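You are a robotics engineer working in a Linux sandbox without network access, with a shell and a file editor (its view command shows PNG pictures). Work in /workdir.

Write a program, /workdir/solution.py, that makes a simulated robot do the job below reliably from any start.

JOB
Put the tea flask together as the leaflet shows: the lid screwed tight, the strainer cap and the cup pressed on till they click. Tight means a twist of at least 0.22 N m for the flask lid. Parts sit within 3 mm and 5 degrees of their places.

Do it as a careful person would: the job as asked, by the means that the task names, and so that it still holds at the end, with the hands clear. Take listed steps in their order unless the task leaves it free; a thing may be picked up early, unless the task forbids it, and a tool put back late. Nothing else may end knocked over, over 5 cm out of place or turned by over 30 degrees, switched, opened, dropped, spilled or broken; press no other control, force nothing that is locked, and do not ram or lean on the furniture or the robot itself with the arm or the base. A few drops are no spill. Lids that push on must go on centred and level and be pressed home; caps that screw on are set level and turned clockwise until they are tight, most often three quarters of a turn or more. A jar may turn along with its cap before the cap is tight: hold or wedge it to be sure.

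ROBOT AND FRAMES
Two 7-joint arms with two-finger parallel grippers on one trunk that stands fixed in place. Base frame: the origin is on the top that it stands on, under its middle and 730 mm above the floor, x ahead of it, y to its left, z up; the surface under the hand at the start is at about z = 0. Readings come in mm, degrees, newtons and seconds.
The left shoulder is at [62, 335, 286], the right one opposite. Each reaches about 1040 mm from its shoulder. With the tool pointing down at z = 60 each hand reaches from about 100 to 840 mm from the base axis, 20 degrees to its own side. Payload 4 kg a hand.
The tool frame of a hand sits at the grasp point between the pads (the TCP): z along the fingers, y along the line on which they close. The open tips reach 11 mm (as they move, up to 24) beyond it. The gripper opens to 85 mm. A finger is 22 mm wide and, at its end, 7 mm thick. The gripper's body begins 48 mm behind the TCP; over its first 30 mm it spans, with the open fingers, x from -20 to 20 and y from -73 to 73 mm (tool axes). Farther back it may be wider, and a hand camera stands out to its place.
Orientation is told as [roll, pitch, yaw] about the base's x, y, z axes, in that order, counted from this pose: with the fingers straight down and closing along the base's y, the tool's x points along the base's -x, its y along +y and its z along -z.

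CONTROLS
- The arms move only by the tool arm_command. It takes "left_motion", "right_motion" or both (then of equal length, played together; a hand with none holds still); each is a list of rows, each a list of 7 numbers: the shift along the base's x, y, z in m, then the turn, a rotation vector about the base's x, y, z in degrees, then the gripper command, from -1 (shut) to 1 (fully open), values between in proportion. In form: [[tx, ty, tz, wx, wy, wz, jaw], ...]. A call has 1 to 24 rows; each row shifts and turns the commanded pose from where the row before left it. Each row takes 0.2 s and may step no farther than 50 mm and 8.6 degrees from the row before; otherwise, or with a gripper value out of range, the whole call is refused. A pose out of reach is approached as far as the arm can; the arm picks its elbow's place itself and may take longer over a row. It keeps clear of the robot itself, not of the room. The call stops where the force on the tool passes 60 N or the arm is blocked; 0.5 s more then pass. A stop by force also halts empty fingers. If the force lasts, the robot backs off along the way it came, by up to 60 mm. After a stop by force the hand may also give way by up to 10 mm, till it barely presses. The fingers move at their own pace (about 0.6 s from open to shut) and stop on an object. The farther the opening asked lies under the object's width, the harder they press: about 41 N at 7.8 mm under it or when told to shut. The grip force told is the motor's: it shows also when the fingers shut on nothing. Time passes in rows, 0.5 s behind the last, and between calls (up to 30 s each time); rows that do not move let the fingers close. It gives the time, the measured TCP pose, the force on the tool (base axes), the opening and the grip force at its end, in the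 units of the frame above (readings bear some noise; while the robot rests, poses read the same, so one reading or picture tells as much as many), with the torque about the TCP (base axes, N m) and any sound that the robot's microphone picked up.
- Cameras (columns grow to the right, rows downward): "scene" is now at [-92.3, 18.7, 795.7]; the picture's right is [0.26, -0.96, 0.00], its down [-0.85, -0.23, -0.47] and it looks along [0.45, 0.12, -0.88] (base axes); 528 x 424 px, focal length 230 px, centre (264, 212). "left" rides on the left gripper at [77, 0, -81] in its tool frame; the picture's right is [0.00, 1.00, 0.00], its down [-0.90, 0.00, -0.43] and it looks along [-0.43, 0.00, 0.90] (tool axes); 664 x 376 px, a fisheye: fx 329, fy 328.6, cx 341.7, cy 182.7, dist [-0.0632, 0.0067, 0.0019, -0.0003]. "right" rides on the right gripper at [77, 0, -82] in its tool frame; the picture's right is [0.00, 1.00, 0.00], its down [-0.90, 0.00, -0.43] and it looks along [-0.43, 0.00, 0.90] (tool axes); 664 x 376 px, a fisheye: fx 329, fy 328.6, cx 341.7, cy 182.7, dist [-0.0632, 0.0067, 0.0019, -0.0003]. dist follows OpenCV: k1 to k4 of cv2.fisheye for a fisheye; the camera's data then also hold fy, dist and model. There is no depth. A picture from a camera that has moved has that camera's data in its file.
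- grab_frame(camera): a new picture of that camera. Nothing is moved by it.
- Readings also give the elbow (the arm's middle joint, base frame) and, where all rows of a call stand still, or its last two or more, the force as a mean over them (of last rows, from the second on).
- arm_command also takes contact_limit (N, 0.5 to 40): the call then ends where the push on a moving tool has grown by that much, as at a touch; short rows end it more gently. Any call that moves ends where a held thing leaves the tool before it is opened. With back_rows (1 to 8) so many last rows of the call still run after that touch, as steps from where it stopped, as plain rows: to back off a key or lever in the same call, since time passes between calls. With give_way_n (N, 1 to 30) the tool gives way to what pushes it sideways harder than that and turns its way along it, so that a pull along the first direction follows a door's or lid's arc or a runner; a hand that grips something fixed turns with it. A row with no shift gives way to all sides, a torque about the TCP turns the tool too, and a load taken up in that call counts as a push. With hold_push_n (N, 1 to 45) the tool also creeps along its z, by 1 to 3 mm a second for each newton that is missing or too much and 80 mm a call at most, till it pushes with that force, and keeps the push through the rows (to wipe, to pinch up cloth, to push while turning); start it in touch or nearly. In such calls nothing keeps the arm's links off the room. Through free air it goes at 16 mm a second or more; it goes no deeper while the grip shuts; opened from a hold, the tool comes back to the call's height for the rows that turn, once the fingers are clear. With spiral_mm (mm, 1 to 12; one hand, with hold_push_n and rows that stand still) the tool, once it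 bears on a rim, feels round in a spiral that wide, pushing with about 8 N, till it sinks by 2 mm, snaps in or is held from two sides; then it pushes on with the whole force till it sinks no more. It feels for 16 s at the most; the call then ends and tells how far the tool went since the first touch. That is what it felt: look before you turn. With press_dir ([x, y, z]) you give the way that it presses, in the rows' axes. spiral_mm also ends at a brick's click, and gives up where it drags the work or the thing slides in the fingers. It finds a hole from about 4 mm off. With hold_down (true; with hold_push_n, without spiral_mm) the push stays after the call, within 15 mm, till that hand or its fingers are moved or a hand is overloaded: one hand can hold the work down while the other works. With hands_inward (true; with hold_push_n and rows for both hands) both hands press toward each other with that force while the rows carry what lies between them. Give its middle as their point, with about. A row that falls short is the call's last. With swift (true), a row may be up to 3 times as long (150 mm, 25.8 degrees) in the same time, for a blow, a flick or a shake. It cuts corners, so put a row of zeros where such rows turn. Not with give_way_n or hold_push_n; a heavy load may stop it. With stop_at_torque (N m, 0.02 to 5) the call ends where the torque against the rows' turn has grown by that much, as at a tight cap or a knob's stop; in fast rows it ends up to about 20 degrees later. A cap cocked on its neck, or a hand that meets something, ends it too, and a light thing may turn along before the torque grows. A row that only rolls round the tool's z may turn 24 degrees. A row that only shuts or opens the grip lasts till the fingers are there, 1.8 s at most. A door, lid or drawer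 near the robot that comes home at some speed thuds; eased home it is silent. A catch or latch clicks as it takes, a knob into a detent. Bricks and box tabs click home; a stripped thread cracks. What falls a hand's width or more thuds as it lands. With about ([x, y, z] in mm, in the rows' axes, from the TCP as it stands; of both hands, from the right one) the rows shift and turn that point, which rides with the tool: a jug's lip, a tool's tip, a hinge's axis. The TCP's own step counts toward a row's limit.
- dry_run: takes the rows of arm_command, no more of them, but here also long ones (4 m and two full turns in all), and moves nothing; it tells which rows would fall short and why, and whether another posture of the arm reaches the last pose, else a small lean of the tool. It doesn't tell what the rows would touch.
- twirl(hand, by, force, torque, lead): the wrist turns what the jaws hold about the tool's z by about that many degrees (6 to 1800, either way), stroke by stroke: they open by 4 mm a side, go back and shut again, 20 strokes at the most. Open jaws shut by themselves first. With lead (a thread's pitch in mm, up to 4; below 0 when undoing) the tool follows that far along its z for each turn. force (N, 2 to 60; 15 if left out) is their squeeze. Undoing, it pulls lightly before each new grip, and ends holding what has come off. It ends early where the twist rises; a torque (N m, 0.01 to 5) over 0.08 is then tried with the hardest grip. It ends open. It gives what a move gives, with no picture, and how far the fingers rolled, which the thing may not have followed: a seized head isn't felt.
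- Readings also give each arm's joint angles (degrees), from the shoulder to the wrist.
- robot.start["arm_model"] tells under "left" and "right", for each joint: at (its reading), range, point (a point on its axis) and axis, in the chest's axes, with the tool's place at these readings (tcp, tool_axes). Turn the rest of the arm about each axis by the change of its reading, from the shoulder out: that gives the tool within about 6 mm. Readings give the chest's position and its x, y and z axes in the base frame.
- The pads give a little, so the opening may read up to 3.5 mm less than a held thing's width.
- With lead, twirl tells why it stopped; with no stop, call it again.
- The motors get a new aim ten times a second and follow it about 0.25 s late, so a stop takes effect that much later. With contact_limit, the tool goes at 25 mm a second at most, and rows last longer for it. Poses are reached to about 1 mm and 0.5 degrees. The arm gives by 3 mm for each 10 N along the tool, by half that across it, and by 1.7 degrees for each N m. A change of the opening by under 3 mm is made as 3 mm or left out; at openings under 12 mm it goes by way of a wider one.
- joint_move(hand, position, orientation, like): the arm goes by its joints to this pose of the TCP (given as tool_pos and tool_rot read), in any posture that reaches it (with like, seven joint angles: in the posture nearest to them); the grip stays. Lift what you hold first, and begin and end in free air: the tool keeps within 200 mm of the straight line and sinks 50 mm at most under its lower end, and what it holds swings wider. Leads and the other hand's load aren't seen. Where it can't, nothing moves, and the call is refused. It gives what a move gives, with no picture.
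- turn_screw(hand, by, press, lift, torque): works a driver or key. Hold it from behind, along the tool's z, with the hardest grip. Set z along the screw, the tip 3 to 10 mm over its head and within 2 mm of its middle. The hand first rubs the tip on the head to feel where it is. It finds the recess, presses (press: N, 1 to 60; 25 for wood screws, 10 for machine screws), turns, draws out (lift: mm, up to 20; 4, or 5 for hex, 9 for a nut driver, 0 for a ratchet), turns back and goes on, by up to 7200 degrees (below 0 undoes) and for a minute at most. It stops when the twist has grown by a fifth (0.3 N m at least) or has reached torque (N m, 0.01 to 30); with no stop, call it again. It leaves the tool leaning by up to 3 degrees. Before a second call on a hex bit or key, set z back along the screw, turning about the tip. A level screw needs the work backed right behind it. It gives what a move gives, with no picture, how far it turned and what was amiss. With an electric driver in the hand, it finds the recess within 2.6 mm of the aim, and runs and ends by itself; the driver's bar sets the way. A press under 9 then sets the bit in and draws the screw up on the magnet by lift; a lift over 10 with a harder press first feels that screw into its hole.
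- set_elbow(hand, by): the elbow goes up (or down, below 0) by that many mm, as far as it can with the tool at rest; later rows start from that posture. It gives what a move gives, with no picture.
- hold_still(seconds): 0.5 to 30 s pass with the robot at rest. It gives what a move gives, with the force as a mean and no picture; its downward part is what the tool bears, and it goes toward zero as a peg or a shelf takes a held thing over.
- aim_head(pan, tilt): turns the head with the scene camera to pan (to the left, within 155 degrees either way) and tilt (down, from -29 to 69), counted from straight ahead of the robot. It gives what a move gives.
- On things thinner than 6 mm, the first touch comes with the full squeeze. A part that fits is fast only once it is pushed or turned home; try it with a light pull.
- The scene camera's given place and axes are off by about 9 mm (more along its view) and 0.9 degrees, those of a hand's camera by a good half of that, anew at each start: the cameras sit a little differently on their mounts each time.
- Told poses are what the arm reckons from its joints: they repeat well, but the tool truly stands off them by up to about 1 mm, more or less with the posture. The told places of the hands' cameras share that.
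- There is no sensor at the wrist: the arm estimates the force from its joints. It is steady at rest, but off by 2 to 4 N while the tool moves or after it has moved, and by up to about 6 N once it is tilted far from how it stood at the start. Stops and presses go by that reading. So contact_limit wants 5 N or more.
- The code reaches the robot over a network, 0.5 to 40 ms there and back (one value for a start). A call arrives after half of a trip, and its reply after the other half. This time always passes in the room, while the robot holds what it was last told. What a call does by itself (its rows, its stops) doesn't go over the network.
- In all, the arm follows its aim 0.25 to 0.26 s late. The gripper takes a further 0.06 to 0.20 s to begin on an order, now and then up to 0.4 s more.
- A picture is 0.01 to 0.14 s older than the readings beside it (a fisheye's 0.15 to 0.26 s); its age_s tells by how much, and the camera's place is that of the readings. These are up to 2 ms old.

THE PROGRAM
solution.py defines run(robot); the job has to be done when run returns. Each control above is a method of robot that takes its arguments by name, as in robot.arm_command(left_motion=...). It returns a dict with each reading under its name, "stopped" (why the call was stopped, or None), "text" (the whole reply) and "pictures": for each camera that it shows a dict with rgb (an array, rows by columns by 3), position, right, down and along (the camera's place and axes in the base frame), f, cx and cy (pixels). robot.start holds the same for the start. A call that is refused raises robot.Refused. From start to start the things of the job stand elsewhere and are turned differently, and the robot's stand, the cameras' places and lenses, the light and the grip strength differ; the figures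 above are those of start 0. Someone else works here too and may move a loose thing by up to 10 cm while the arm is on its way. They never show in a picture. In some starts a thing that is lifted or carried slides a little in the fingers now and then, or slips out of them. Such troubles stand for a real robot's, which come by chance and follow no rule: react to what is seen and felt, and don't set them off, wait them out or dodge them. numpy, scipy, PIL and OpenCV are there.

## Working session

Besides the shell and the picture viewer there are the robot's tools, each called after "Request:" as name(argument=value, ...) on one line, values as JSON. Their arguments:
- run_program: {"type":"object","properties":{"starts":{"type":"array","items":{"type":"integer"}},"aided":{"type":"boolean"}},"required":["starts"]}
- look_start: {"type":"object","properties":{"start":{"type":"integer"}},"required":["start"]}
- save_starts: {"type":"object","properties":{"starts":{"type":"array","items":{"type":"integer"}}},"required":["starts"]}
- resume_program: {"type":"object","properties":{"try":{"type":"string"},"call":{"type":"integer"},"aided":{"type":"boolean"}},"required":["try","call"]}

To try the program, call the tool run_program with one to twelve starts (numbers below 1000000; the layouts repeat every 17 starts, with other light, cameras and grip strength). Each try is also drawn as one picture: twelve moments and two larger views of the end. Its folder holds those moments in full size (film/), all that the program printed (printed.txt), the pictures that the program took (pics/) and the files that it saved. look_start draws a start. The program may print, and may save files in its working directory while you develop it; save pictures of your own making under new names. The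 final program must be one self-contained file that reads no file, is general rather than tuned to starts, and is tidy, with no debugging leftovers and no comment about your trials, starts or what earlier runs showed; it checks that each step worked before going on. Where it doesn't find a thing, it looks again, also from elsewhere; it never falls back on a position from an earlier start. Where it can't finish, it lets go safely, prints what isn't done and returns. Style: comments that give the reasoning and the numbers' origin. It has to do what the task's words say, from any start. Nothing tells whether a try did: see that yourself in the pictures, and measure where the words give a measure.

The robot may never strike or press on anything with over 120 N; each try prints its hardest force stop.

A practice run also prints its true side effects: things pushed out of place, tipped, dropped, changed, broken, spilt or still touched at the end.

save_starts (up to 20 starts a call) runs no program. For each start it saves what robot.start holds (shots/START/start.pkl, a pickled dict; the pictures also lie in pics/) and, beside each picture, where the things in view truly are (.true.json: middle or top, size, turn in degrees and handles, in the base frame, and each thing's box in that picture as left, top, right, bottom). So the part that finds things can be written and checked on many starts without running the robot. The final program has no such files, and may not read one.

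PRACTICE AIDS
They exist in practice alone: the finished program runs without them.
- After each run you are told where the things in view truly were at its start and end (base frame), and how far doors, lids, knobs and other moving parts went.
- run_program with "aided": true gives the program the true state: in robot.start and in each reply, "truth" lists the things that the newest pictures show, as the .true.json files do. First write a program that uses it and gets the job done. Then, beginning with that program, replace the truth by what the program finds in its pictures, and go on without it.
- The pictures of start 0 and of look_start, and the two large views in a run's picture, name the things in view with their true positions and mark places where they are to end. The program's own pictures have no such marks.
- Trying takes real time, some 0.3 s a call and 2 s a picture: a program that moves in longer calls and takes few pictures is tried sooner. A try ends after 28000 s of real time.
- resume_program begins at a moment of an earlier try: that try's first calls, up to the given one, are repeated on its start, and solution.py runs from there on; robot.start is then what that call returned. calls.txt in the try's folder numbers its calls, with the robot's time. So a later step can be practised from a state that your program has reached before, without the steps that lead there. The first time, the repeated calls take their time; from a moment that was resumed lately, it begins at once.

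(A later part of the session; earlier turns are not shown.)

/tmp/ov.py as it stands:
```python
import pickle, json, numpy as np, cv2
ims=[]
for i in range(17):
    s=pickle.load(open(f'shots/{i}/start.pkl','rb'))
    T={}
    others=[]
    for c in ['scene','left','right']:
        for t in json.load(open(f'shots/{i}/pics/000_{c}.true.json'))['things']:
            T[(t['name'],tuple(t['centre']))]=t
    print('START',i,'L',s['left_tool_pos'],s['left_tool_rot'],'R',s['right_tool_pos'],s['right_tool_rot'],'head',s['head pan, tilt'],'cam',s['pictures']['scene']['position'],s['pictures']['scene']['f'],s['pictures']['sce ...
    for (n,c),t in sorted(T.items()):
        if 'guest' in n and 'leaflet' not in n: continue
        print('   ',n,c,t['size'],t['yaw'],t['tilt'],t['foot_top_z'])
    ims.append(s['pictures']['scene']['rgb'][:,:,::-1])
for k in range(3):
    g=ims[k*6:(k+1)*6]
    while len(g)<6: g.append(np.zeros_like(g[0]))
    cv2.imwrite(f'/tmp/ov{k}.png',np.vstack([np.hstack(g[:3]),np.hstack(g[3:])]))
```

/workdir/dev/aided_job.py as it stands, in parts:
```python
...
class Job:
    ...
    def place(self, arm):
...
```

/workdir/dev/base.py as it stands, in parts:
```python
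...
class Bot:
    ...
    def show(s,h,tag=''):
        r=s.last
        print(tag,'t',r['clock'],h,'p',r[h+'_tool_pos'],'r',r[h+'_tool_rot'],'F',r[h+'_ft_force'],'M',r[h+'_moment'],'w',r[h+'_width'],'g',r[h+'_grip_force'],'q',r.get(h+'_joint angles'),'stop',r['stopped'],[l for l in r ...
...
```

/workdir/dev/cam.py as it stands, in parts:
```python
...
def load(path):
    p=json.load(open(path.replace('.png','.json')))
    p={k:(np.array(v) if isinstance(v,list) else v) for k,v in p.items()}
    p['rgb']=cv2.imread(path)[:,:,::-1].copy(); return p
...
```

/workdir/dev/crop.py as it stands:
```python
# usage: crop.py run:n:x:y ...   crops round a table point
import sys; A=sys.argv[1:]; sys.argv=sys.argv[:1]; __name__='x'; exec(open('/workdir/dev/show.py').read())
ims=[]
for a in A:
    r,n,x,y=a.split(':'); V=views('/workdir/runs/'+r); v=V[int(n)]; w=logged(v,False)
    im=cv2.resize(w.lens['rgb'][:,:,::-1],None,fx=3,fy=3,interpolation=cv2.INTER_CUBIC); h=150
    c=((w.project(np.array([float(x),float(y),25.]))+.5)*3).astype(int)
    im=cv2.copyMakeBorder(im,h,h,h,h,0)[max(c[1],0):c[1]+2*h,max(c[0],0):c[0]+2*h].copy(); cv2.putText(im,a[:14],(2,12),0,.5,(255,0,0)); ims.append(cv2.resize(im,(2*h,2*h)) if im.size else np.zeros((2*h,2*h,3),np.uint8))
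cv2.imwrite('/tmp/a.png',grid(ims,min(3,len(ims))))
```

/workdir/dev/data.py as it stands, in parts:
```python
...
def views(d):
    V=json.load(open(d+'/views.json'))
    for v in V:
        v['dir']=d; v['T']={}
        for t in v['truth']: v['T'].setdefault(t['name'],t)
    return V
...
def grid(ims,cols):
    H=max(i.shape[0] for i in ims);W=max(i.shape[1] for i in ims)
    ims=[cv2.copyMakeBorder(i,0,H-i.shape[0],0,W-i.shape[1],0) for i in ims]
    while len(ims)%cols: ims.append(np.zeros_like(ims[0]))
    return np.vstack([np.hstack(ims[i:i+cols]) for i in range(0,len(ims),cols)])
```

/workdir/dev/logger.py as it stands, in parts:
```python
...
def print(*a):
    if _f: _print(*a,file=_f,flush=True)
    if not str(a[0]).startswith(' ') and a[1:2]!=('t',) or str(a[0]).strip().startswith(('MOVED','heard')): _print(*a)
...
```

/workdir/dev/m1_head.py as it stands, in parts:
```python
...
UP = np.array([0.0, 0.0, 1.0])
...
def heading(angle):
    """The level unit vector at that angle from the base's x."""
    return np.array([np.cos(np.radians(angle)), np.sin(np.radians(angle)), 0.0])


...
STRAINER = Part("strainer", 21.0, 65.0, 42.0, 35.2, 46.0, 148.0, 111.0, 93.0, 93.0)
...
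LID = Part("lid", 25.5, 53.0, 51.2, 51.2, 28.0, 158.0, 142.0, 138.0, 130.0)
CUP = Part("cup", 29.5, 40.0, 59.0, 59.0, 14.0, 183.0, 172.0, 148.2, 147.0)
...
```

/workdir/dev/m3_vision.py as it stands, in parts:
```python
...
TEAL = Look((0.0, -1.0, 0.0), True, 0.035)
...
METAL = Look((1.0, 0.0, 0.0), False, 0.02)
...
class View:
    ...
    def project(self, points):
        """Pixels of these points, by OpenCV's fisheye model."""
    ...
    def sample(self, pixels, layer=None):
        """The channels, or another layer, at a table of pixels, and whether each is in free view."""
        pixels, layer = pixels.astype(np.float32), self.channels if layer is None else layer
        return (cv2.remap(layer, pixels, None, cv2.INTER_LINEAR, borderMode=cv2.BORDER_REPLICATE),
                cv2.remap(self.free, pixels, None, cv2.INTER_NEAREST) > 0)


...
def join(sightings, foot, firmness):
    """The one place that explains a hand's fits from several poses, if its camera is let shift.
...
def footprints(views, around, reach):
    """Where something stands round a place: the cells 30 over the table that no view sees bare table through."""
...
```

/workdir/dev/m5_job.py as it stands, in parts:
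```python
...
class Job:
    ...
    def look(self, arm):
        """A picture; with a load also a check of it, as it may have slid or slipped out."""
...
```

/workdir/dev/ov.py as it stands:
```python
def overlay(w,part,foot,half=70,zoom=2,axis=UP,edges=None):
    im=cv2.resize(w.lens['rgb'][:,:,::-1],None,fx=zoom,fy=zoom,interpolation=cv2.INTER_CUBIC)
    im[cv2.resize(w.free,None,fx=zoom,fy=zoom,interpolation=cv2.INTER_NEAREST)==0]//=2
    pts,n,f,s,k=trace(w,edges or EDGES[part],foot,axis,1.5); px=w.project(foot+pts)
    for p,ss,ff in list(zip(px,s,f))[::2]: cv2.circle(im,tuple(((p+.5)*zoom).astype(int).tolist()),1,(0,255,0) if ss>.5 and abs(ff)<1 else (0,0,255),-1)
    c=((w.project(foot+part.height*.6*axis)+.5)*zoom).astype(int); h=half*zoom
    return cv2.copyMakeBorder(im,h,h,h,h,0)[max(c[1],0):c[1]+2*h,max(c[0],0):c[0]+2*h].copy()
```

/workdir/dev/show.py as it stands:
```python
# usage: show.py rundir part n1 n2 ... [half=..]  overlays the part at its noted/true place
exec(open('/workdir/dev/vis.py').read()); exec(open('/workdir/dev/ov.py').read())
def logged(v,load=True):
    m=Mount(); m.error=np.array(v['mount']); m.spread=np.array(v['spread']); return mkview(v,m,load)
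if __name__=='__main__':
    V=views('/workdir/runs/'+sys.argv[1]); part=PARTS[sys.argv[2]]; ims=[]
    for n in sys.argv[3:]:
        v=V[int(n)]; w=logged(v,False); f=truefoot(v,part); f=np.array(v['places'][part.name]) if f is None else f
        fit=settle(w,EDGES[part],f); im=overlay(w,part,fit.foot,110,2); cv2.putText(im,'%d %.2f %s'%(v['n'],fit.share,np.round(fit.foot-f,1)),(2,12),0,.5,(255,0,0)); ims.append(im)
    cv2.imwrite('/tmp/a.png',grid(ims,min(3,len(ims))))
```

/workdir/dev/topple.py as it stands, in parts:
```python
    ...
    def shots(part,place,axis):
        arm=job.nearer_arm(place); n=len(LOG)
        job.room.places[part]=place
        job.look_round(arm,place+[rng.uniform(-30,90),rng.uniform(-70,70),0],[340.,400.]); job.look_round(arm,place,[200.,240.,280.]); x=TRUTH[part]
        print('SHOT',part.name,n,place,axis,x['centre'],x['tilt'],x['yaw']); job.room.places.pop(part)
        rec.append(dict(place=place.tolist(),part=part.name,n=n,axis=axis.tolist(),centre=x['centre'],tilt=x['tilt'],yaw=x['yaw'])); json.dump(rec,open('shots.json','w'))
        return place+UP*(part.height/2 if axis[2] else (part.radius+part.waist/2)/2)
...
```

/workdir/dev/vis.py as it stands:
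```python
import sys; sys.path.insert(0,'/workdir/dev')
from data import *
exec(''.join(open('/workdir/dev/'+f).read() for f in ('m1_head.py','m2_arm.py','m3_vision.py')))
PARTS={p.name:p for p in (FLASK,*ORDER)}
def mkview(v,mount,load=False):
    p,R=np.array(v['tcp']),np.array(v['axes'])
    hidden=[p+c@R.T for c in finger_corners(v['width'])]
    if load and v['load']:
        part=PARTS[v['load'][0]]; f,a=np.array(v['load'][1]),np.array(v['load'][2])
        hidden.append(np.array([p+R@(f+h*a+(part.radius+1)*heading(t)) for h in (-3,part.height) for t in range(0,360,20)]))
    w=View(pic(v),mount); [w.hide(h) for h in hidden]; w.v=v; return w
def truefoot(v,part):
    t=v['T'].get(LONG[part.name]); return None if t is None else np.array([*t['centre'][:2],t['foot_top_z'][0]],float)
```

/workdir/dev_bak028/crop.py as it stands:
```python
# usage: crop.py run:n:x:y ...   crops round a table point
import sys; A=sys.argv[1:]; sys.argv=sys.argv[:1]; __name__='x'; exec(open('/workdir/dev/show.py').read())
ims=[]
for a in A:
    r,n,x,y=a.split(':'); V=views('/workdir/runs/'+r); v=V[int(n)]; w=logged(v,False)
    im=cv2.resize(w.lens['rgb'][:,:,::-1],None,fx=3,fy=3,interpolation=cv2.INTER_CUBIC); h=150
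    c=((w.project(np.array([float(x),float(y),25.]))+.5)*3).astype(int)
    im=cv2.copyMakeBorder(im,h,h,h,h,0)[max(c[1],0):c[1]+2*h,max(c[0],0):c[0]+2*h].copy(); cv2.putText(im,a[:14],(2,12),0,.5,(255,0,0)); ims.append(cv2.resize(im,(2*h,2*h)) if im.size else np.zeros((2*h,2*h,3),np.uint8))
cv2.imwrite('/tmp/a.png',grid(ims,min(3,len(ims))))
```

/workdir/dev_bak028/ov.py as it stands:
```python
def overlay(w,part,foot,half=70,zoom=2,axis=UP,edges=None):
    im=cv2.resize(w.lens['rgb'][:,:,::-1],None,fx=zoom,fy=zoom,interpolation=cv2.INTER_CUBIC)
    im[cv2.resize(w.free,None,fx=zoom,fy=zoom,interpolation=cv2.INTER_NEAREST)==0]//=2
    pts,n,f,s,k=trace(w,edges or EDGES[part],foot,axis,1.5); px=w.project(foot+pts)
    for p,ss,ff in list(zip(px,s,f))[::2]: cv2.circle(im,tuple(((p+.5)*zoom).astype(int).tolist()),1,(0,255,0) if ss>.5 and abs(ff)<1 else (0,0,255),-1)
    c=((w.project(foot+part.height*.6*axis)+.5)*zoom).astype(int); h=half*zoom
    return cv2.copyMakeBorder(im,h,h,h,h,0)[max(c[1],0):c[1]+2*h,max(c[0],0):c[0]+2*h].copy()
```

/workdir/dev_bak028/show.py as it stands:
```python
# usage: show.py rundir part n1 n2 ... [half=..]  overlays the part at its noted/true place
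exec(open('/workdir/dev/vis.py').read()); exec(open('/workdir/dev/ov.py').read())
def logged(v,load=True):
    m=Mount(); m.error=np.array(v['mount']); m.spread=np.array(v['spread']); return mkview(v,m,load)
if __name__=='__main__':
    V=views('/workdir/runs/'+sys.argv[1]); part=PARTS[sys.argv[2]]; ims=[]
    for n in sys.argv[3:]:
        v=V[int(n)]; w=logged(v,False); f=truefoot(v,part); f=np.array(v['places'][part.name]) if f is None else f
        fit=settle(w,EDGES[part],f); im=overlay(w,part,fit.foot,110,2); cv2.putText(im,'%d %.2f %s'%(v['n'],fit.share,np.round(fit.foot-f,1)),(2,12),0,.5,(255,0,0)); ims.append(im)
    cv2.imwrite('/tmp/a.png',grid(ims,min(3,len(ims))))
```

```bash
cd /workdir; for s in 37 13 10 5; do echo == $s; grep "stand up" runs/032_start$s/log.txt | sed 's/array//g; s/np.float64//g; s/\(\.[0-9]\)[0-9]\{5,\}/\1/g' | tr -s ' ' | cut -c1-230 | head -4; done
```

```text
== 37
 stand up [('left', ([546.1, -11.5, 28. , 144.9, 0. ]), 18.0, ([491.7, -2.7, 25. , 192.4, 0. ]), (11.3)), ('right', ([546.1, -11.5, 28. , 213.2, 0. ]), 18.0, ([ 566.7, -127.7, 25. , 111.8, 0. ]), (24.8))] right
 stand up [('left', ([ 566.7, -127.7, 37.5, 111.8, 0. ]), 18.0, ([495.4, -3.8, 25. , 192.5, 0. ]), (12.5)), ('right', ([ 566.7, -127.7, 37.5, 111.8, 0. ]), 18.0, ([ 595.4, -153.8, 25. , 128.2, 0. ]), 25.0)] right
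 stand up [('left', ([ 594.5, -152.9, 27.9, 137.9, 9. ]), 18.0, ([495.4, -3.8, 25. , 192.5, 0. ]), (12.5)), ('right', ([ 595.4, -153.8, 28. , 188.2, 0. ]), 18.0, ([ 595.4, -153.8, 25. , 128.2, 0. ]), 25.0)] right
== 13
 stand up [('left', ([191.7, 212.3, 43.7, 138.2, -17. ]), 18.0, ([303.4, -83. , 25. , 250.5, 0. ]), (16.9)), ('right', ([189.2, 214.6, 44.3, 256.7, 0. ]), 18.0, ([328.4, 42. , 25. , 124.2, 0. ]), (23.5))] right
 stand up [('left', ([328.4, 42. , 31.1, 124.2, 0. ]), 18.0, ([416.5, -83.6, 25. , 0.8, 0. ]), (13.9)), ('right', ([328.4, 42. , 31.1, 304.2, 0. ]), 18.0, ([316.5, 41.4, 25. , 125.4, 0. ]), (20.4))] right
 stand up [('left', ([316.5, 41.4, 44.3, 131.6, 0. ]), 18.0, ([416.5, -83.6, 25. , 0.8, 0. ]), (13.9)), ('right', ([316.5, 41.4, 44.3, 235.4, 0. ]), 18.0, ([316.5, 41.4, 25. , 125.4, 0. ]), (20.4))] right
 stand up [('left', ([292.9, 215. , 36. , 143.7, 0. ]), 18.0, ([327. , -88.8, 25. , 12.5, 0. ]), 25.0), ('right', ([292.9, 215. , 36. , 246.9, 0. ]), 18.0, ([177. , 211.2, 25. , 187.8, 0. ]), (13.3))] left
== 10
 stand up [('left', ([128.7, 496.6, 27.6, 267.3, -17. ]), 18.0, ([297.4, 811.4, 25. , 193.8, 0. ]), (22.6)), ('right', ([130. , 491.2, 27.2, 295.2, 25. ]), (14.1), ([197.4, 336.4, 25. , 168.4, 0. ]), (-57.6))] left
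== 5
 stand up [('left', ([ 564.7, -191.8, 27.9, 134. , 9. ]), 18.0, ([ 496.4, -187.7, 25. , 40.1, 0. ]), 25.0), ('right', ([ 565.6, -192.7, 28. , 195.2, 0. ]), 18.0, ([ 496.4, -187.7, 25. , 128.1, 0. ]), 25.0)] right
 stand up [('left', ([ 496.4, -187.7, 37.5, 128.1, 0. ]), 18.0, ([ 472.7, -199.9, 25. , 37.9, 0. ]), (22.9)), ('right', ([ 496.4, -187.7, 37.5, 128.1, 0. ]), 18.0, ([ 547.7, -174.9, 25. , 147.6, 0. ]), 25.0)] right
 stand up [('left', ([ 547.7, -174.9, 28. , 134. , 0. ]), 18.0, ([ 472.7, -199.9, 25. , 37.9, 0. ]), (22.9)), ('right', ([ 547.7, -174.9, 28. , 197.6, 0. ]), 18.0, ([ 547.7, -174.9, 25. , 147.6, 0. ]), 25.0)] right
 stand up [('left', ([494.8, -46. , 36. , 139.1, 0. ]), 18.0, ([450.1, -92.1, 25. , 222.7, 0. ]), (23.7)), ('right', ([494.8, -46. , 36. , 213.2, 0. ]), 18.0, ([450.1, -92.1, 25. , 81.4, 0. ]), (14.0))] left
```

View /workdir/runs/032_start5/film.png

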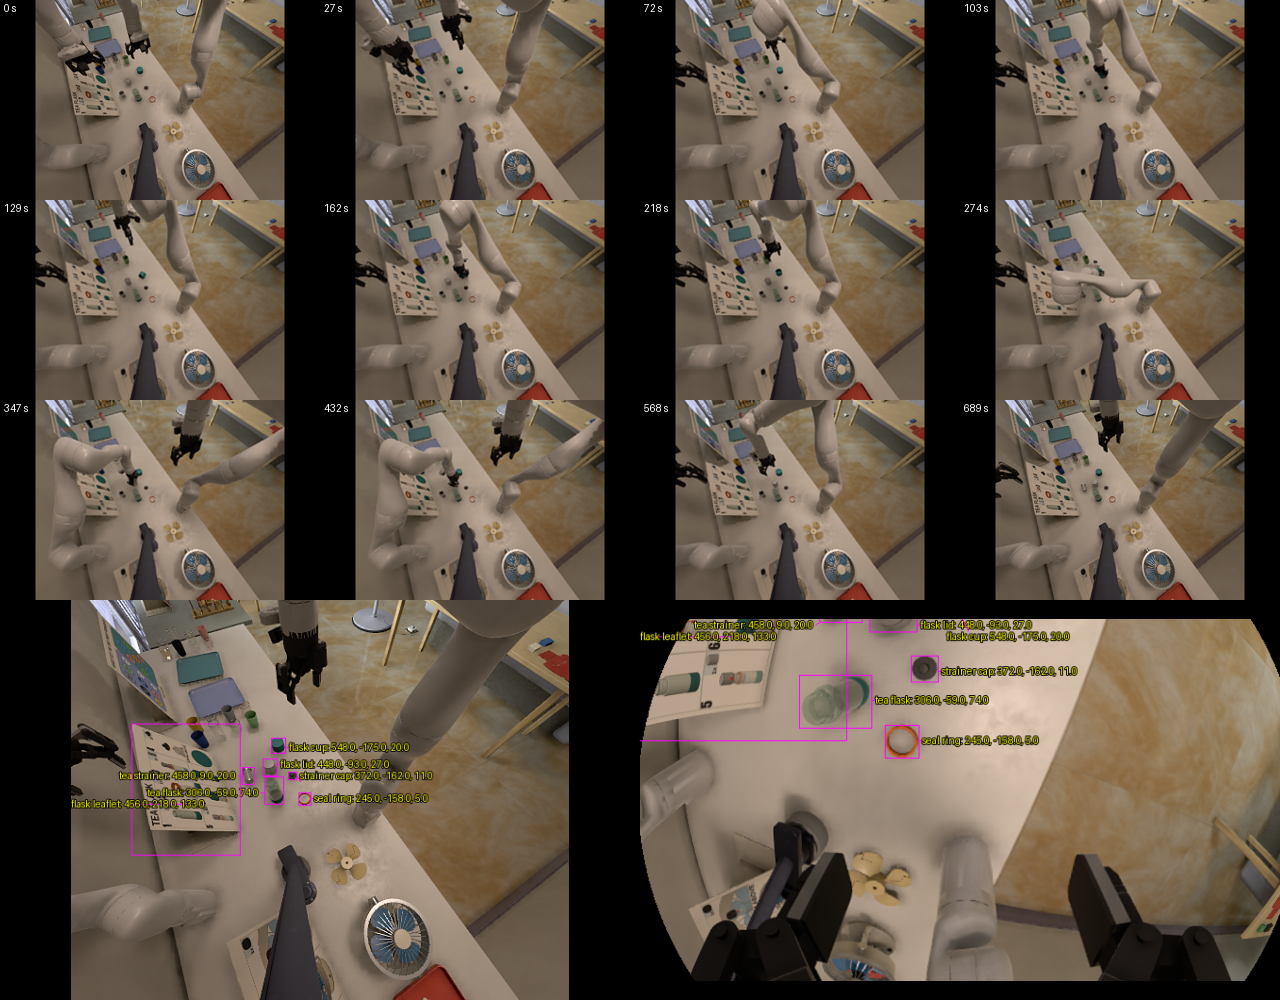

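```bash
cd /workdir; tail -4 runs/032_start5/log.txt | sed 's/array//g; s/np.float64//g; s/\(\.[0-9]\)[0-9]\{5,\}/\1/g' | tr -s ' ' | cut -c1-330; python3 - <<'E'
import json,glob,numpy as np
L=json.load(open('runs/032_start5/views.json'))
for v in L[-3:]: print(v['n'],v['side'],round(v['clock']),[round(x) for x in v['pose']],[round(x) for x in v['q']],v['elbows'])
E=[]
for f in glob.glob('runs/02[2-8]*/views.json')+glob.glob('runs/03*/views.json'):
    s=int(f.split('start')[1].split('/')[0])%17
    if s in (1,2,3,4,5,6,7,8,12):
        E+=[v['elbows'][0] for v in json.load(open(f)) if 'elbows' in v]
E=np.array(E); print(np.percentile(E[:,1],[50,90,99,100]))
E
grep -l "something outside" runs/*/log.txt runs/*/printed.txt
```

```text
SHOT strainer 50 [457.3 11.5 0. ] [ 1. -0.2 0. ] [458.0, 9.0, 20.0] 86 -100.0
 stand up [('left', ([457.3, 11.5, 31.1, 170.7, 0. ]), 18.0, ([ 391.2, -242. , 25. , 30.1, 0. ]), (15.8)), ('right', ([457.3, 11.5, 31.1, 170.7, 0. ]), 18.0, ([441.2, 33. , 25. , 353.6, 0. ]), (24.2))] right
 STOP arm_command stopped in row 15 (left hand): the arm was blocked (upper arm on something outside); the commanded pose is now 689.0 ['stand_up']
TROUBLE the left hand stayed 80 mm short of a pose (stopped in row 15 (left hand): the arm was blocked (upper arm on something outside); the commanded pose is now the measured one)
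53 left 675 [457, 11, 200, 31, 0] [26, 34, -22, 82, 13, 67, 100] [[274.9, 234.0, 634.0], [45.9, -344.1, 706.0]]
54 left 680 [457, 11, 200, 141, 0] [42, 32, 6, 84, -4, 65, 4] [[229.0, 186.1, 643.0], [45.9, -344.1, 706.0]]
55 left 684 [457, 11, 200, 251, 0] [58, 34, 32, 84, -18, 67, -94] [[191.1, 133.0, 634.1], [45.9, -344.1, 706.0]]
[345.2 357.  369.1 369.2]
runs/032_start5/log.txt
runs/032_start5/printed.txt
```

```bash
cd /workdir; sed -i 's/grid(ims,min(3,len(ims)))/grid(ims,min(4,len(ims)))/' dev/crop.py; python3 dev/crop.py 032_start5:32:450:-89 032_start5:35:450:-89 032_start5:36:450:-89 032_start5:37:450:-89 032_start5:38:447:-94 032_start5:39:447:-94 032_start5:41:447:-94 032_start5:42:447:-94 032_start5:15:497:-187 032_start5:17:497:-187 032_start5:18:497:-187 032_start5:19:497:-187 032_start5:20:548:-175 032_start5:21:548:-175 032_start5:23:548:-175 032_start5:24:548:-175
```

```text
(no output)
```

View /tmp/a.png

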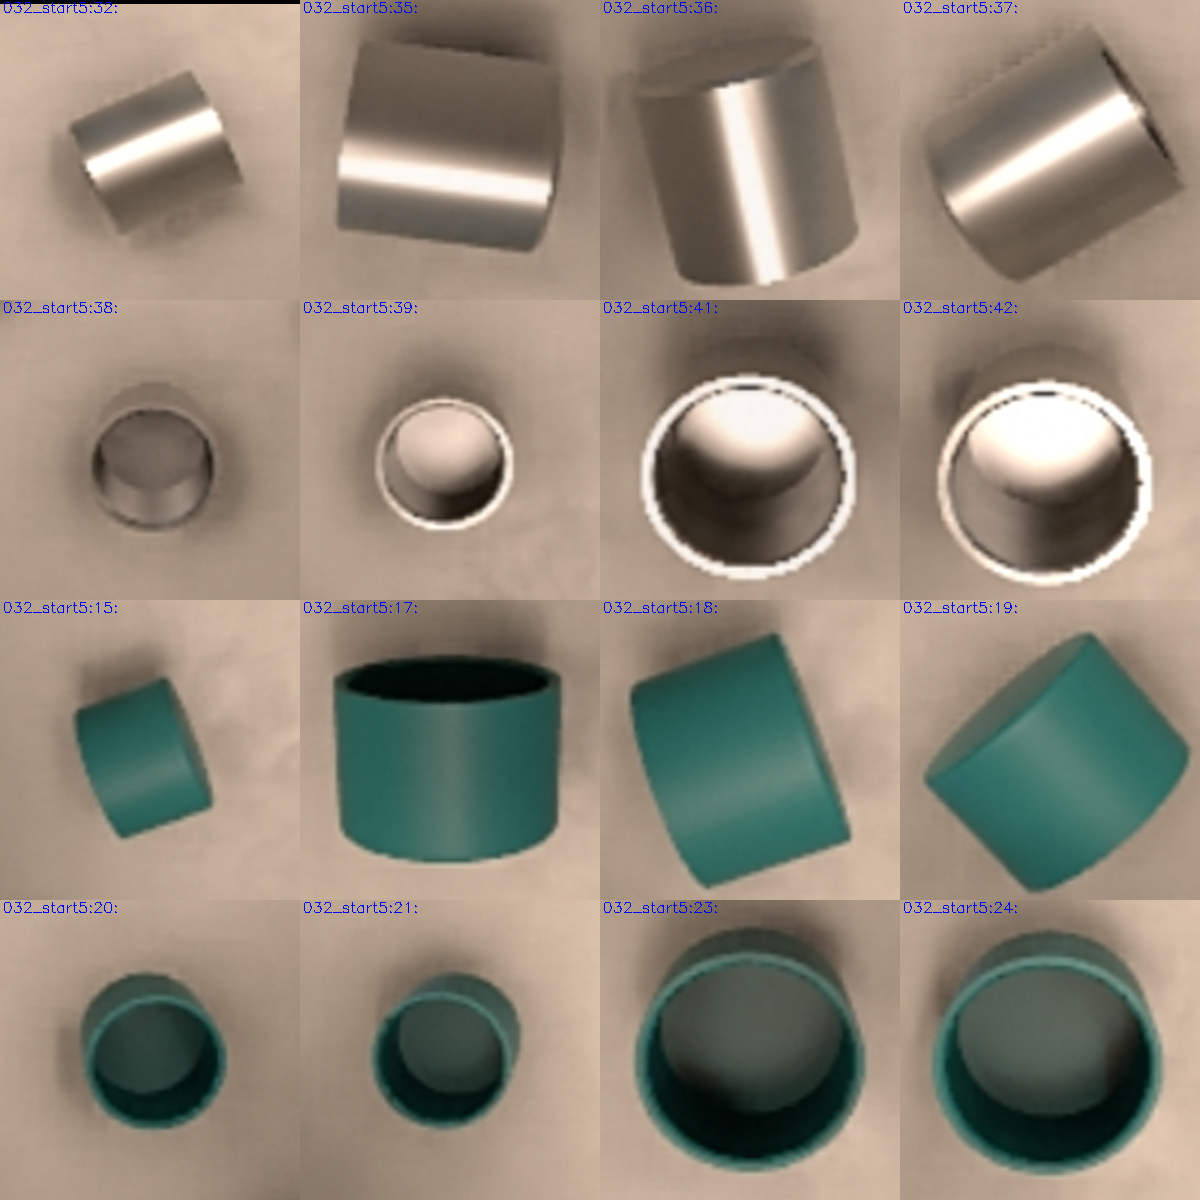

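```bash
cd /workdir/dev; cat > m3b_fallen.py <<'E'


# ------------------------------------------------------------------------------------------
# Seeing a part that has fallen over
# ------------------------------------------------------------------------------------------
# The parts tall enough to topple, as cylinders (radius, from, to) along the axis from the middle.
SHAPES = {STRAINER: [(17.6, -32.5, 22.5), (21.0, 22.5, 32.5)], LID: [(25.5, -26.5, 26.5)], CUP: [(29.0, -20.0, 20.0)]}
Fallen = namedtuple("Fallen", "middle axis proof")      # the axis runs from the part's foot to its top


def resting_height(part, lying):
    """The height of a part's middle; a lying strainer rests on its flange and its bottom's edge."""
    return (part.radius + part.waist / 2) / 2 if lying else part.height / 2


def silhouette(part, middles, axis, eye):
    """Points on a part's silhouette and the tangents there, for each of these places of its middle."""
    ahead = (eye - middles) @ axis
    towards = eye - middles - ahead[:, None] * axis
    towards /= np.linalg.norm(towards, axis=1, keepdims=True)
    aside, shape, found = np.cross(axis, towards), SHAPES[part], []
    for radius, low, high in shape:
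        for along, side in product(np.linspace(low + 3.0, high - 3.0, 2 + int((high - low) / 12.0)), (-1, 1)):
            found.append((along * axis + side * radius * aside, 0 * aside + axis))
        for along, outward in ((low, -1), (high, 1)):
            if along != shape[0][2] or outward < 0 or len(shape) == 1:
                # An end turned to the eye shows its far arc against the table, else its near one.
                hidden = (outward * (ahead - along) > 0) & (abs(along) == part.height / 2)
                bulge = np.where(hidden[:, None], -towards, towards)
                for cos, sin, _ in map(heading, np.linspace(-64.0, 64.0, 5)):
                    found.append((along * axis + radius * (cos * bulge + sin * aside), cos * aside - sin * bulge))
    offsets, tangents = np.transpose(found, (1, 2, 0, 3))
    return middles[:, None] + offsets, tangents


def edge_field(view, look, blur):
    """Each pixel's edge as a vector at twice its angle, so that its sign drops out; at most 1 long."""
    down, right = np.gradient(cv2.GaussianBlur(view.channels @ np.float32(look.mix), (0, 0), 0.8) / look.faint)
    field = np.dstack([down * down - right * right, -2 * right * down]) / (right * right + down * down + 1.0)[..., None]
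    return cv2.GaussianBlur(field, (0, 0), blur)


def fallen_proofs(part, views, middles, axes, blur):
    """How well the silhouette shows, up to 1, for each axis and each place of the middle."""
    total, chances = np.zeros((2, len(axes), len(middles)))
    for view in views:
        field = edge_field(view, TEAL if part is CUP else METAL, blur)
        for number, axis in enumerate(axes):
            points, tangents = silhouette(part, middles, axis, view.eye)
            pixels = view.project(points)
            right, down = np.moveaxis(view.project(points + tangents) - pixels, -1, 0)
            edges, free = view.sample(pixels, field)
            match = (edges[..., 0] * (right * right - down * down) + edges[..., 1] * 2 * right * down)
            total[number] += np.mean(free * match / (right * right + down * down + 1e-9), axis=1)
            chances[number] += np.mean(free, axis=1)
    return total / np.maximum(chances, 0.6 * len(views))


def level_grid(around, reach, pitch, height):
    span = np.arange(-reach, reach + 0.1, pitch)
    return np.array([[around[0] + x, around[1] + y, height] for x in span for y in span])


def find_fallen(part, views, around, reach):
    """The likeliest ways in which a part lies on its side or stands on its head near a place."""
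    found = []
    for lying in (True, False):
        height, angles = resting_height(part, lying), np.arange(0.0, 360.0, 15.0)
        middles = level_grid(around, reach, 5.0, height)
        proofs = fallen_proofs(part, views, middles, [*map(heading, angles)] if lying else [-UP], 2.0)
        for _ in range(4):
            number, best = np.unravel_index(proofs.argmax(), proofs.shape)
            proofs[:, np.linalg.norm(middles - middles[best], axis=1) < 30.0] = -1.0
            near = level_grid(middles[best], 6.0, 1.0, height)
            turns = np.add.outer([0.0, 180.0], np.arange(-12.0, 13.0, 3.0)).ravel()
            axes = [heading(angles[number] + turn) for turn in turns] if lying else [-UP]
            fine = fallen_proofs(part, views, near, axes, 0.6)
            number, best = np.unravel_index(fine.argmax(), fine.shape)
            found.append(Fallen(near[best], axes[number], fine.max()))
    return sorted(found, key=lambda fallen: -fallen.proof)
E
cat > fdata.py <<'E'
import sys,time; A=sys.argv[1:]; sys.argv=sys.argv[:1]; __name__='x'; exec(open('/workdir/dev/show.py').read()); exec(open('/workdir/dev/m3b_fallen.py').read())
np.set_printoptions(precision=1,suppress=True,linewidth=170)
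import glob,json
CASES=[]
for f in sorted(glob.glob('/workdir/runs/*/shots.json')):
    for r in json.load(open(f)):
        c=np.array(r['centre']); a=np.array(r['axis'])
        if 'place' not in r: r['place']=[375,117,0] if a[2] else c
        if a[2] and r['tilt']<100: c=np.array(r['place'],float)
        CASES.append((f.split('/')[3],PARTS[r['part']],r['n'],6,c,a))
CASES+=[('027_start5',STRAINER,59,3,np.array([362.,-19,20]),heading(0)),('027_start3',STRAINER,62,3,np.array([296.,12,33]),-UP),('028_start35',LID,66,3,np.array([469.,-33,26]),heading(0))]
CASES+=[('031_start10',STRAINER,14,6,np.array([284.,784,20]),heading(0)),('031_start5',LID,14,6,np.array([459.,-116,25]),heading(0)),('031_start37',CUP,14,6,np.array([553.,-91,29]),heading(0)),('031_start13',CUP,14,6,np.array([319.,61,29]),heading(0))]
def ang(a): return 'inv' if a[2] else round(np.degrees(np.arctan2(a[1],a[0])))
E
cat > ftest.py <<'E'
exec(open('/workdir/dev/fdata.py').read())
for run,part,n,k,c,a in CASES:
    V=views('/workdir/runs/'+run); out=[]
    for j in range(0,k,3):
        W=[logged(v,False) for v in V[n+j:n+j+3]]; t=time.time()
        F=find_fallen(part,W,np.array(V[n+j]['pose'][:3]),(200. if j==0 else 30.))
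        good=[f for f in F if np.linalg.norm((f.middle-c)[:2])<12 and bool(f.axis[2])==bool(a[2])][:1]; bad=[f for f in F if not(np.linalg.norm((f.middle-c)[:2])<12 and bool(f.axis[2])==bool(a[2]))][:1]
        out.append(' '.join(['%.2f %s %s'%(f.proof,(f.middle-c)[:2],ang(f.axis)) for f in good]+['(%.2f %s %s)'%(f.proof,(f.middle-c)[:2].round(),ang(f.axis)) for f in bad])+' %.0fs'%(time.time()-t))
    print(run,part.name,ang(a),' | '.join(out),flush=True)
E
python3 ftest.py
```

```text
029_start13 strainer -54 0.38 [7.6 6.5] -54 (0.51 [-65.  64.] inv) 2s | 0.43 [1.1 0.4] -54 (0.20 [-9. 12.] inv) 0s
029_start13 strainer inv 0.41 [ 0.8 -3.8] inv (0.50 [-167. -105.] inv) 2s | 0.56 [-1.6 -2.9] inv (0.16 [11.  5.] -123) 0s
030_start13 strainer -76 0.39 [8.9 2.3] -78 (0.51 [-116.  -27.] inv) 2s | 0.48 [ 0.4 -0.8] -75 (0.25 [ 15. -25.] inv) 0s
030_start13 strainer inv (0.52 [-108.  -64.] inv) 2s | 0.54 [ 1. -1.] inv (0.16 [-25.  24.] inv) 0s
030_start13 lid -174 0.67 [0.3 0.8] 6 (0.58 [-108.  -69.] -162) 2s | 0.59 [ 0.5 -0.2] -174 (0.25 [10. -0.] inv) 0s
030_start13 lid inv 0.59 [-3.2  0.1] inv (0.53 [-110.   16.] inv) 2s | 0.64 [-4.7 -0.3] inv (0.33 [0. 2.] -33) 0s
030_start37 strainer -34 0.57 [ 3.3 -1.2] -36 (0.49 [156. 111.] 84) 2s | 0.43 [1.6 1. ] -36 (0.39 [ 50. -24.] 162) 0s
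030_start5 strainer -176 0.39 [-1.8  0.8] -171 (0.42 [211. 139.] inv) 2s | 0.44 [-1.3  0.5] -174 (0.27 [-28.  26.] 141) 0s
032_start13 strainer -56 0.37 [7.9 5.7] -63 (0.49 [-116.  -30.] inv) 3s | 0.42 [0.4 0. ] -57 (0.20 [-8. 14.] inv) 0s
032_start13 strainer inv 0.41 [-1.7  2.5] inv (0.47 [-67.  81.] inv) 2s | 0.51 [0. 2.] inv (0.15 [6. 9.] -129) 0s
032_start37 cup -68 0.80 [-1.5  2.1] -69 (0.47 [-4.  6.] inv) 1s | 0.79 [-1.3  2.3] 111 (0.33 [-0. -2.] inv) 0s
032_start37 cup inv 0.69 [-0.4  0.4] inv (0.41 [1. 3.] 81) 1s | 0.74 [-0.6  1.2] inv (0.39 [-1.  1.] 45) 0s
032_start5 cup -52 0.81 [-2.1  0.9] -51 (0.37 [-0. -0.] inv) 1s | 0.83 [-1.6  1.3] -51 (0.30 [-1.  0.] inv) 0s
032_start5 cup inv 0.65 [0.2 1.9] inv (0.47 [ 1. -0.] -48) 1s | 0.76 [-0.3  1.1] inv (0.41 [1. 0.] 99) 0s
032_start5 lid 43 0.65 [-2.  -1.1] 42 (0.67 [ 94. -81.] inv) 1s | 0.69 [-1.9  0.9] -138 (0.29 [-21.  22.] -138) 0s
032_start5 lid inv 0.70 [-0.7  1.6] inv (0.53 [ 98. -77.] inv) 1s | 0.70 [-1.3  2.6] inv (0.29 [-5.  7.] -102) 0s
032_start5 strainer -9 (0.50 [-146.  -65.] inv) 2s | 0.42 [-0.7  0.5] -9 (0.12 [16. 34.] -96) 0s
027_start5 strainer 0 (0.49 [  54. -153.] inv) 2s
027_start3 strainer inv 0.49 [-1.  -1.4] inv (0.49 [   0. -217.] inv) 2s
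028_start35 lid 0 (0.64 [-37.  -5.] -27) 2s
031_start10 strainer 0 0.40 [9.6 1.9] 117 (0.47 [-94.  -9.] inv) 2s | 0.43 [ 1.2 -1.1] 114 (0.25 [-4. 14.] inv) 0s
031_start5 lid 0 0.64 [0.  1.8] -120 (0.49 [-156.   58.] inv) 2s | 0.67 [-0.3  0.9] -117 (0.30 [-15.  11.] inv) 0s
031_start37 cup 0 0.78 [-0.3  0.8] 135 (0.41 [-155.   48.] inv) 1s | 0.82 [-0.1  1.8] 135 (0.30 [-0.  2.] inv) 0s
031_start13 cup 0 0.74 [-0.2  1.5] -54 (0.44 [-1.  2.] inv) 1s | 0.79 [-0.4  0.1] -54 (0.31 [ 4. -4.] inv) 0s
```

```bash
cd /workdir/dev; cat > fov.py <<'E'
exec(open('/workdir/dev/fdata.py').read())
ims=[]
for run,part,n,k,c,a in CASES:
    if part is STRAINER and k==6 and not a[2] and abs(a[1])>0 and len(ims)<16:
        V=views('/workdir/runs/'+run); Wc=[logged(v,False) for v in V[n+3:n+6]]; f=[f for f in find_fallen(part,Wc,c,10.) if not f.axis[2]][0]
        for v in (V[n],V[n+1],V[n+3],V[n+4]):
            w=logged(v,False); z=4 if v['pose'][2]>300 else 3; im=cv2.resize(w.lens['rgb'][:,:,::-1],None,fx=z,fy=z,interpolation=cv2.INTER_CUBIC); h=150
            P,T=silhouette(part,f.middle[None],f.axis,w.eye)
            for p in w.project(P[0]): cv2.circle(im,tuple(((p+.5)*z).astype(int).tolist()),2,(0,0,255),-1)
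            cc=((w.project(f.middle)+.5)*z).astype(int); ims.append(cv2.copyMakeBorder(im,h,h,h,h,0)[max(cc[1],0):cc[1]+2*h,max(cc[0],0):cc[0]+2*h].copy())
cv2.imwrite('/tmp/a.png',grid(ims,4))
E
python3 fov.py
```

```text
(no output)
```

View /tmp/a.png

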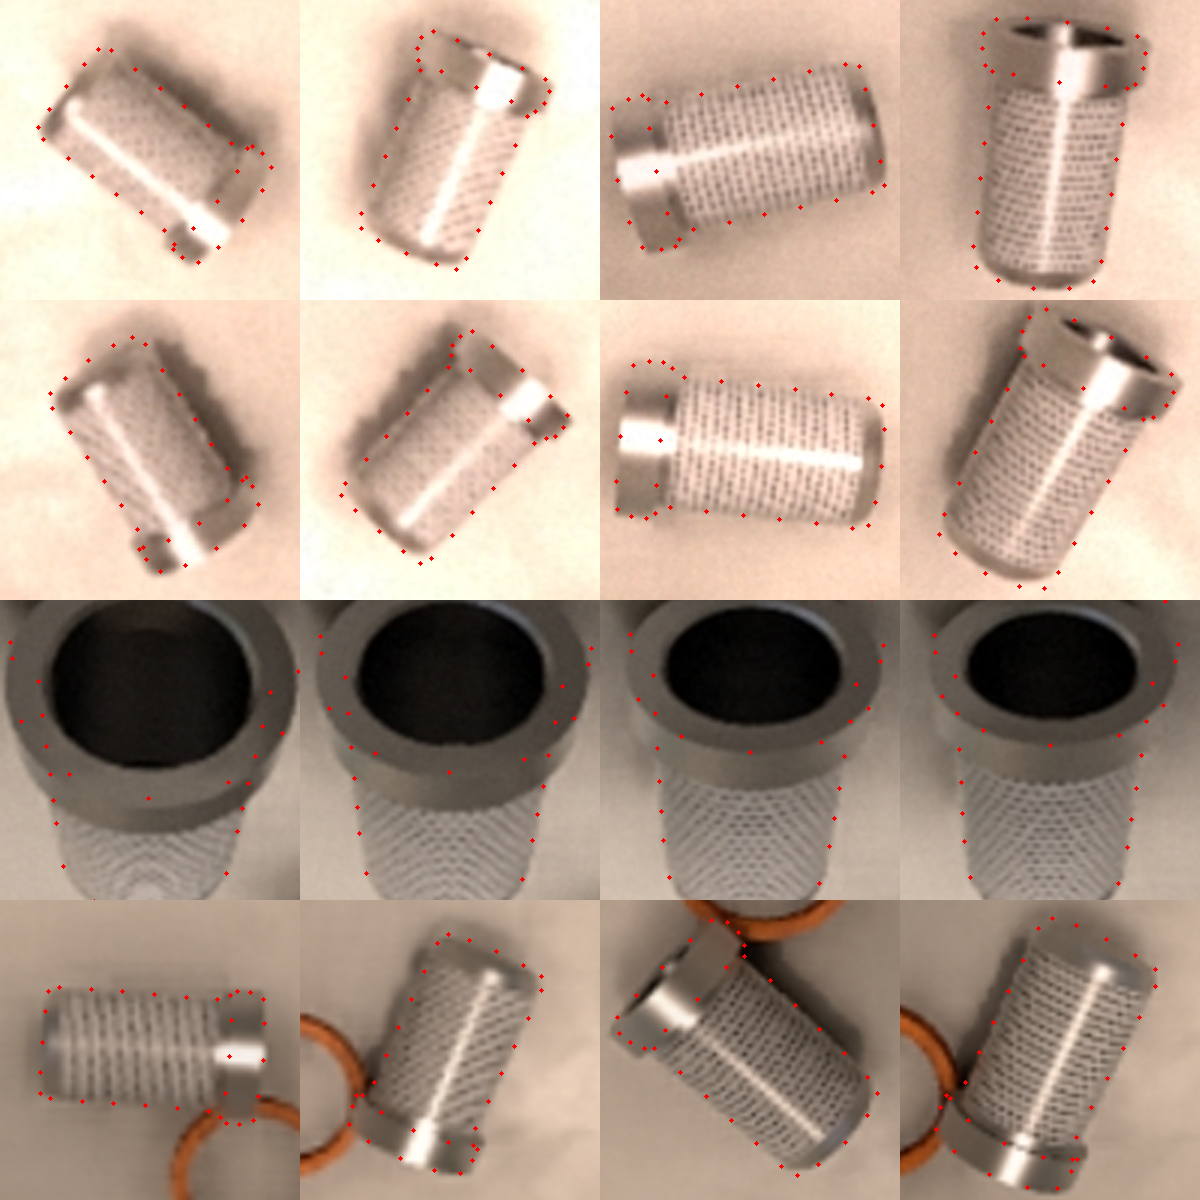

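```bash
cd /workdir/dev; cat > ffit.py <<'E'
exec(open('/workdir/dev/fdata.py').read())
S=[]
for run,part,n,k,c,a in CASES:
    if part is STRAINER and k==6 and run!='030_start37':
        V=views('/workdir/runs/'+run); Wc=[logged(v,False) for v in V[n+3:n+6]]; f=[f for f in find_fallen(part,Wc,c,10.) if bool(f.axis[2])==bool(a[2])][0]
        S.append((Wc,[logged(v,False) for v in V[n:n+3]],f))
def score():
    r=[[fallen_proofs(STRAINER,W,level_grid(f.middle,3.,1.,f.middle[2]),[f.axis],0.6).max() for W in (Wc,Wh)] for Wc,Wh,f in S]
    inv=np.array([f.axis[2]!=0 for _,_,f in S]); r=np.array(r); return np.r_[r[~inv].mean(0),r[inv].mean(0)].round(3).tolist()
for r1,lo,mid,r2,hi in [(17.6,-32.5,22.5,21,32.5),(17.,-32.5,22.5,21,32.5),(16.5,-32.5,22.5,21,32.5),(17.,-31,22.5,21,32.5),(17.,-30,22.5,21,32.5),(17.,-31,21,21,32.5),(17.,-31,22,20.3,32.5),(17,-31,23.5,21,32.5)]:
    SHAPES[STRAINER]=[(r1,lo,mid),(r2,mid,hi)]; print(r1,lo,mid,r2,score())
E
sed -i 's/(abs(along) == part.height \/ 2)/(along in (shape[0][1], shape[-1][2]))/' m3b_fallen.py; python3 ffit.py
```

```text
17.6 -32.5 22.5 21 [0.435, 0.358, 0.538, 0.403]
17.0 -32.5 22.5 21 [0.418, 0.353, 0.547, 0.415]
16.5 -32.5 22.5 21 [0.383, 0.35, 0.551, 0.433]
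17.0 -31 22.5 21 [0.402, 0.33, 0.564, 0.42]
17.0 -30 22.5 21 [0.374, 0.309, 0.571, 0.423]
17.0 -31 21 21 [0.403, 0.347, 0.559, 0.417]
17.0 -31 22 20.3 [0.386, 0.338, 0.539, 0.421]
17 -31 23.5 21 [0.389, 0.324, 0.567, 0.422]
```

```bash
cd /workdir/dev; cat > occ.py <<'E'
exec(open('/workdir/dev/fdata.py').read())
ims=[]
for run in ('032_start37','032_start13','032_start10','032_start5','026_start16','026_start15'):
    V=views('/workdir/runs/'+run); old=[v for v in V if 'survey' in v['tag']]; W=[logged(v,False) for v in old]
    for w in W: w.mount.error=np.array([v for v in V if v['side']==w.v['side']][-1]['mount'])
    P={PARTS[k]:np.array(p) for k,p in V[len(old)]['places'].items()}; mid=np.median(list(P.values()),axis=0)
    cells=footprints(W,mid,450.)
    for part,f in P.items(): cells=cells[np.linalg.norm(cells-f[:2],axis=1)>part.radius+22]
    T={}
    for v in V:
        for t in v['truth']:
            if 'guest' in t['name'] and 'leaflet' not in t['name']: T[tuple(t['centre'][:2])]=t['name']
    print(run,[int((np.linalg.norm(cells-k,axis=1)<25).sum()) for k in T if np.abs(k-mid[:2]).max()<430])
    im=np.full((460,460,3),255,np.uint8); px=lambda p:(int(230-(p[1]-mid[1])/2),int(230-(p[0]-mid[0])/2))
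    for c in cells: cv2.circle(im,px(c),2,(120,120,120),-1)
    for part,f in P.items(): cv2.circle(im,px(f),int(part.radius/2),(0,150,0),2)
    for k in T: cv2.circle(im,px(k),12,(0,0,255),1)
    cv2.putText(im,run,(2,12),0,.5,(255,0,0)); ims.append(im)
cv2.imwrite('/tmp/a.png',grid(ims,3))
E
python3 occ.py
```

```text
032_start37 [13, 15, 15, 20]
032_start13 [11, 16, 16, 14]
032_start10 [19, 4, 15, 15]
032_start5 [17, 13, 5, 18]
026_start16 [2, 15, 9, 16]
026_start15 [7, 16, 7, 17]
```

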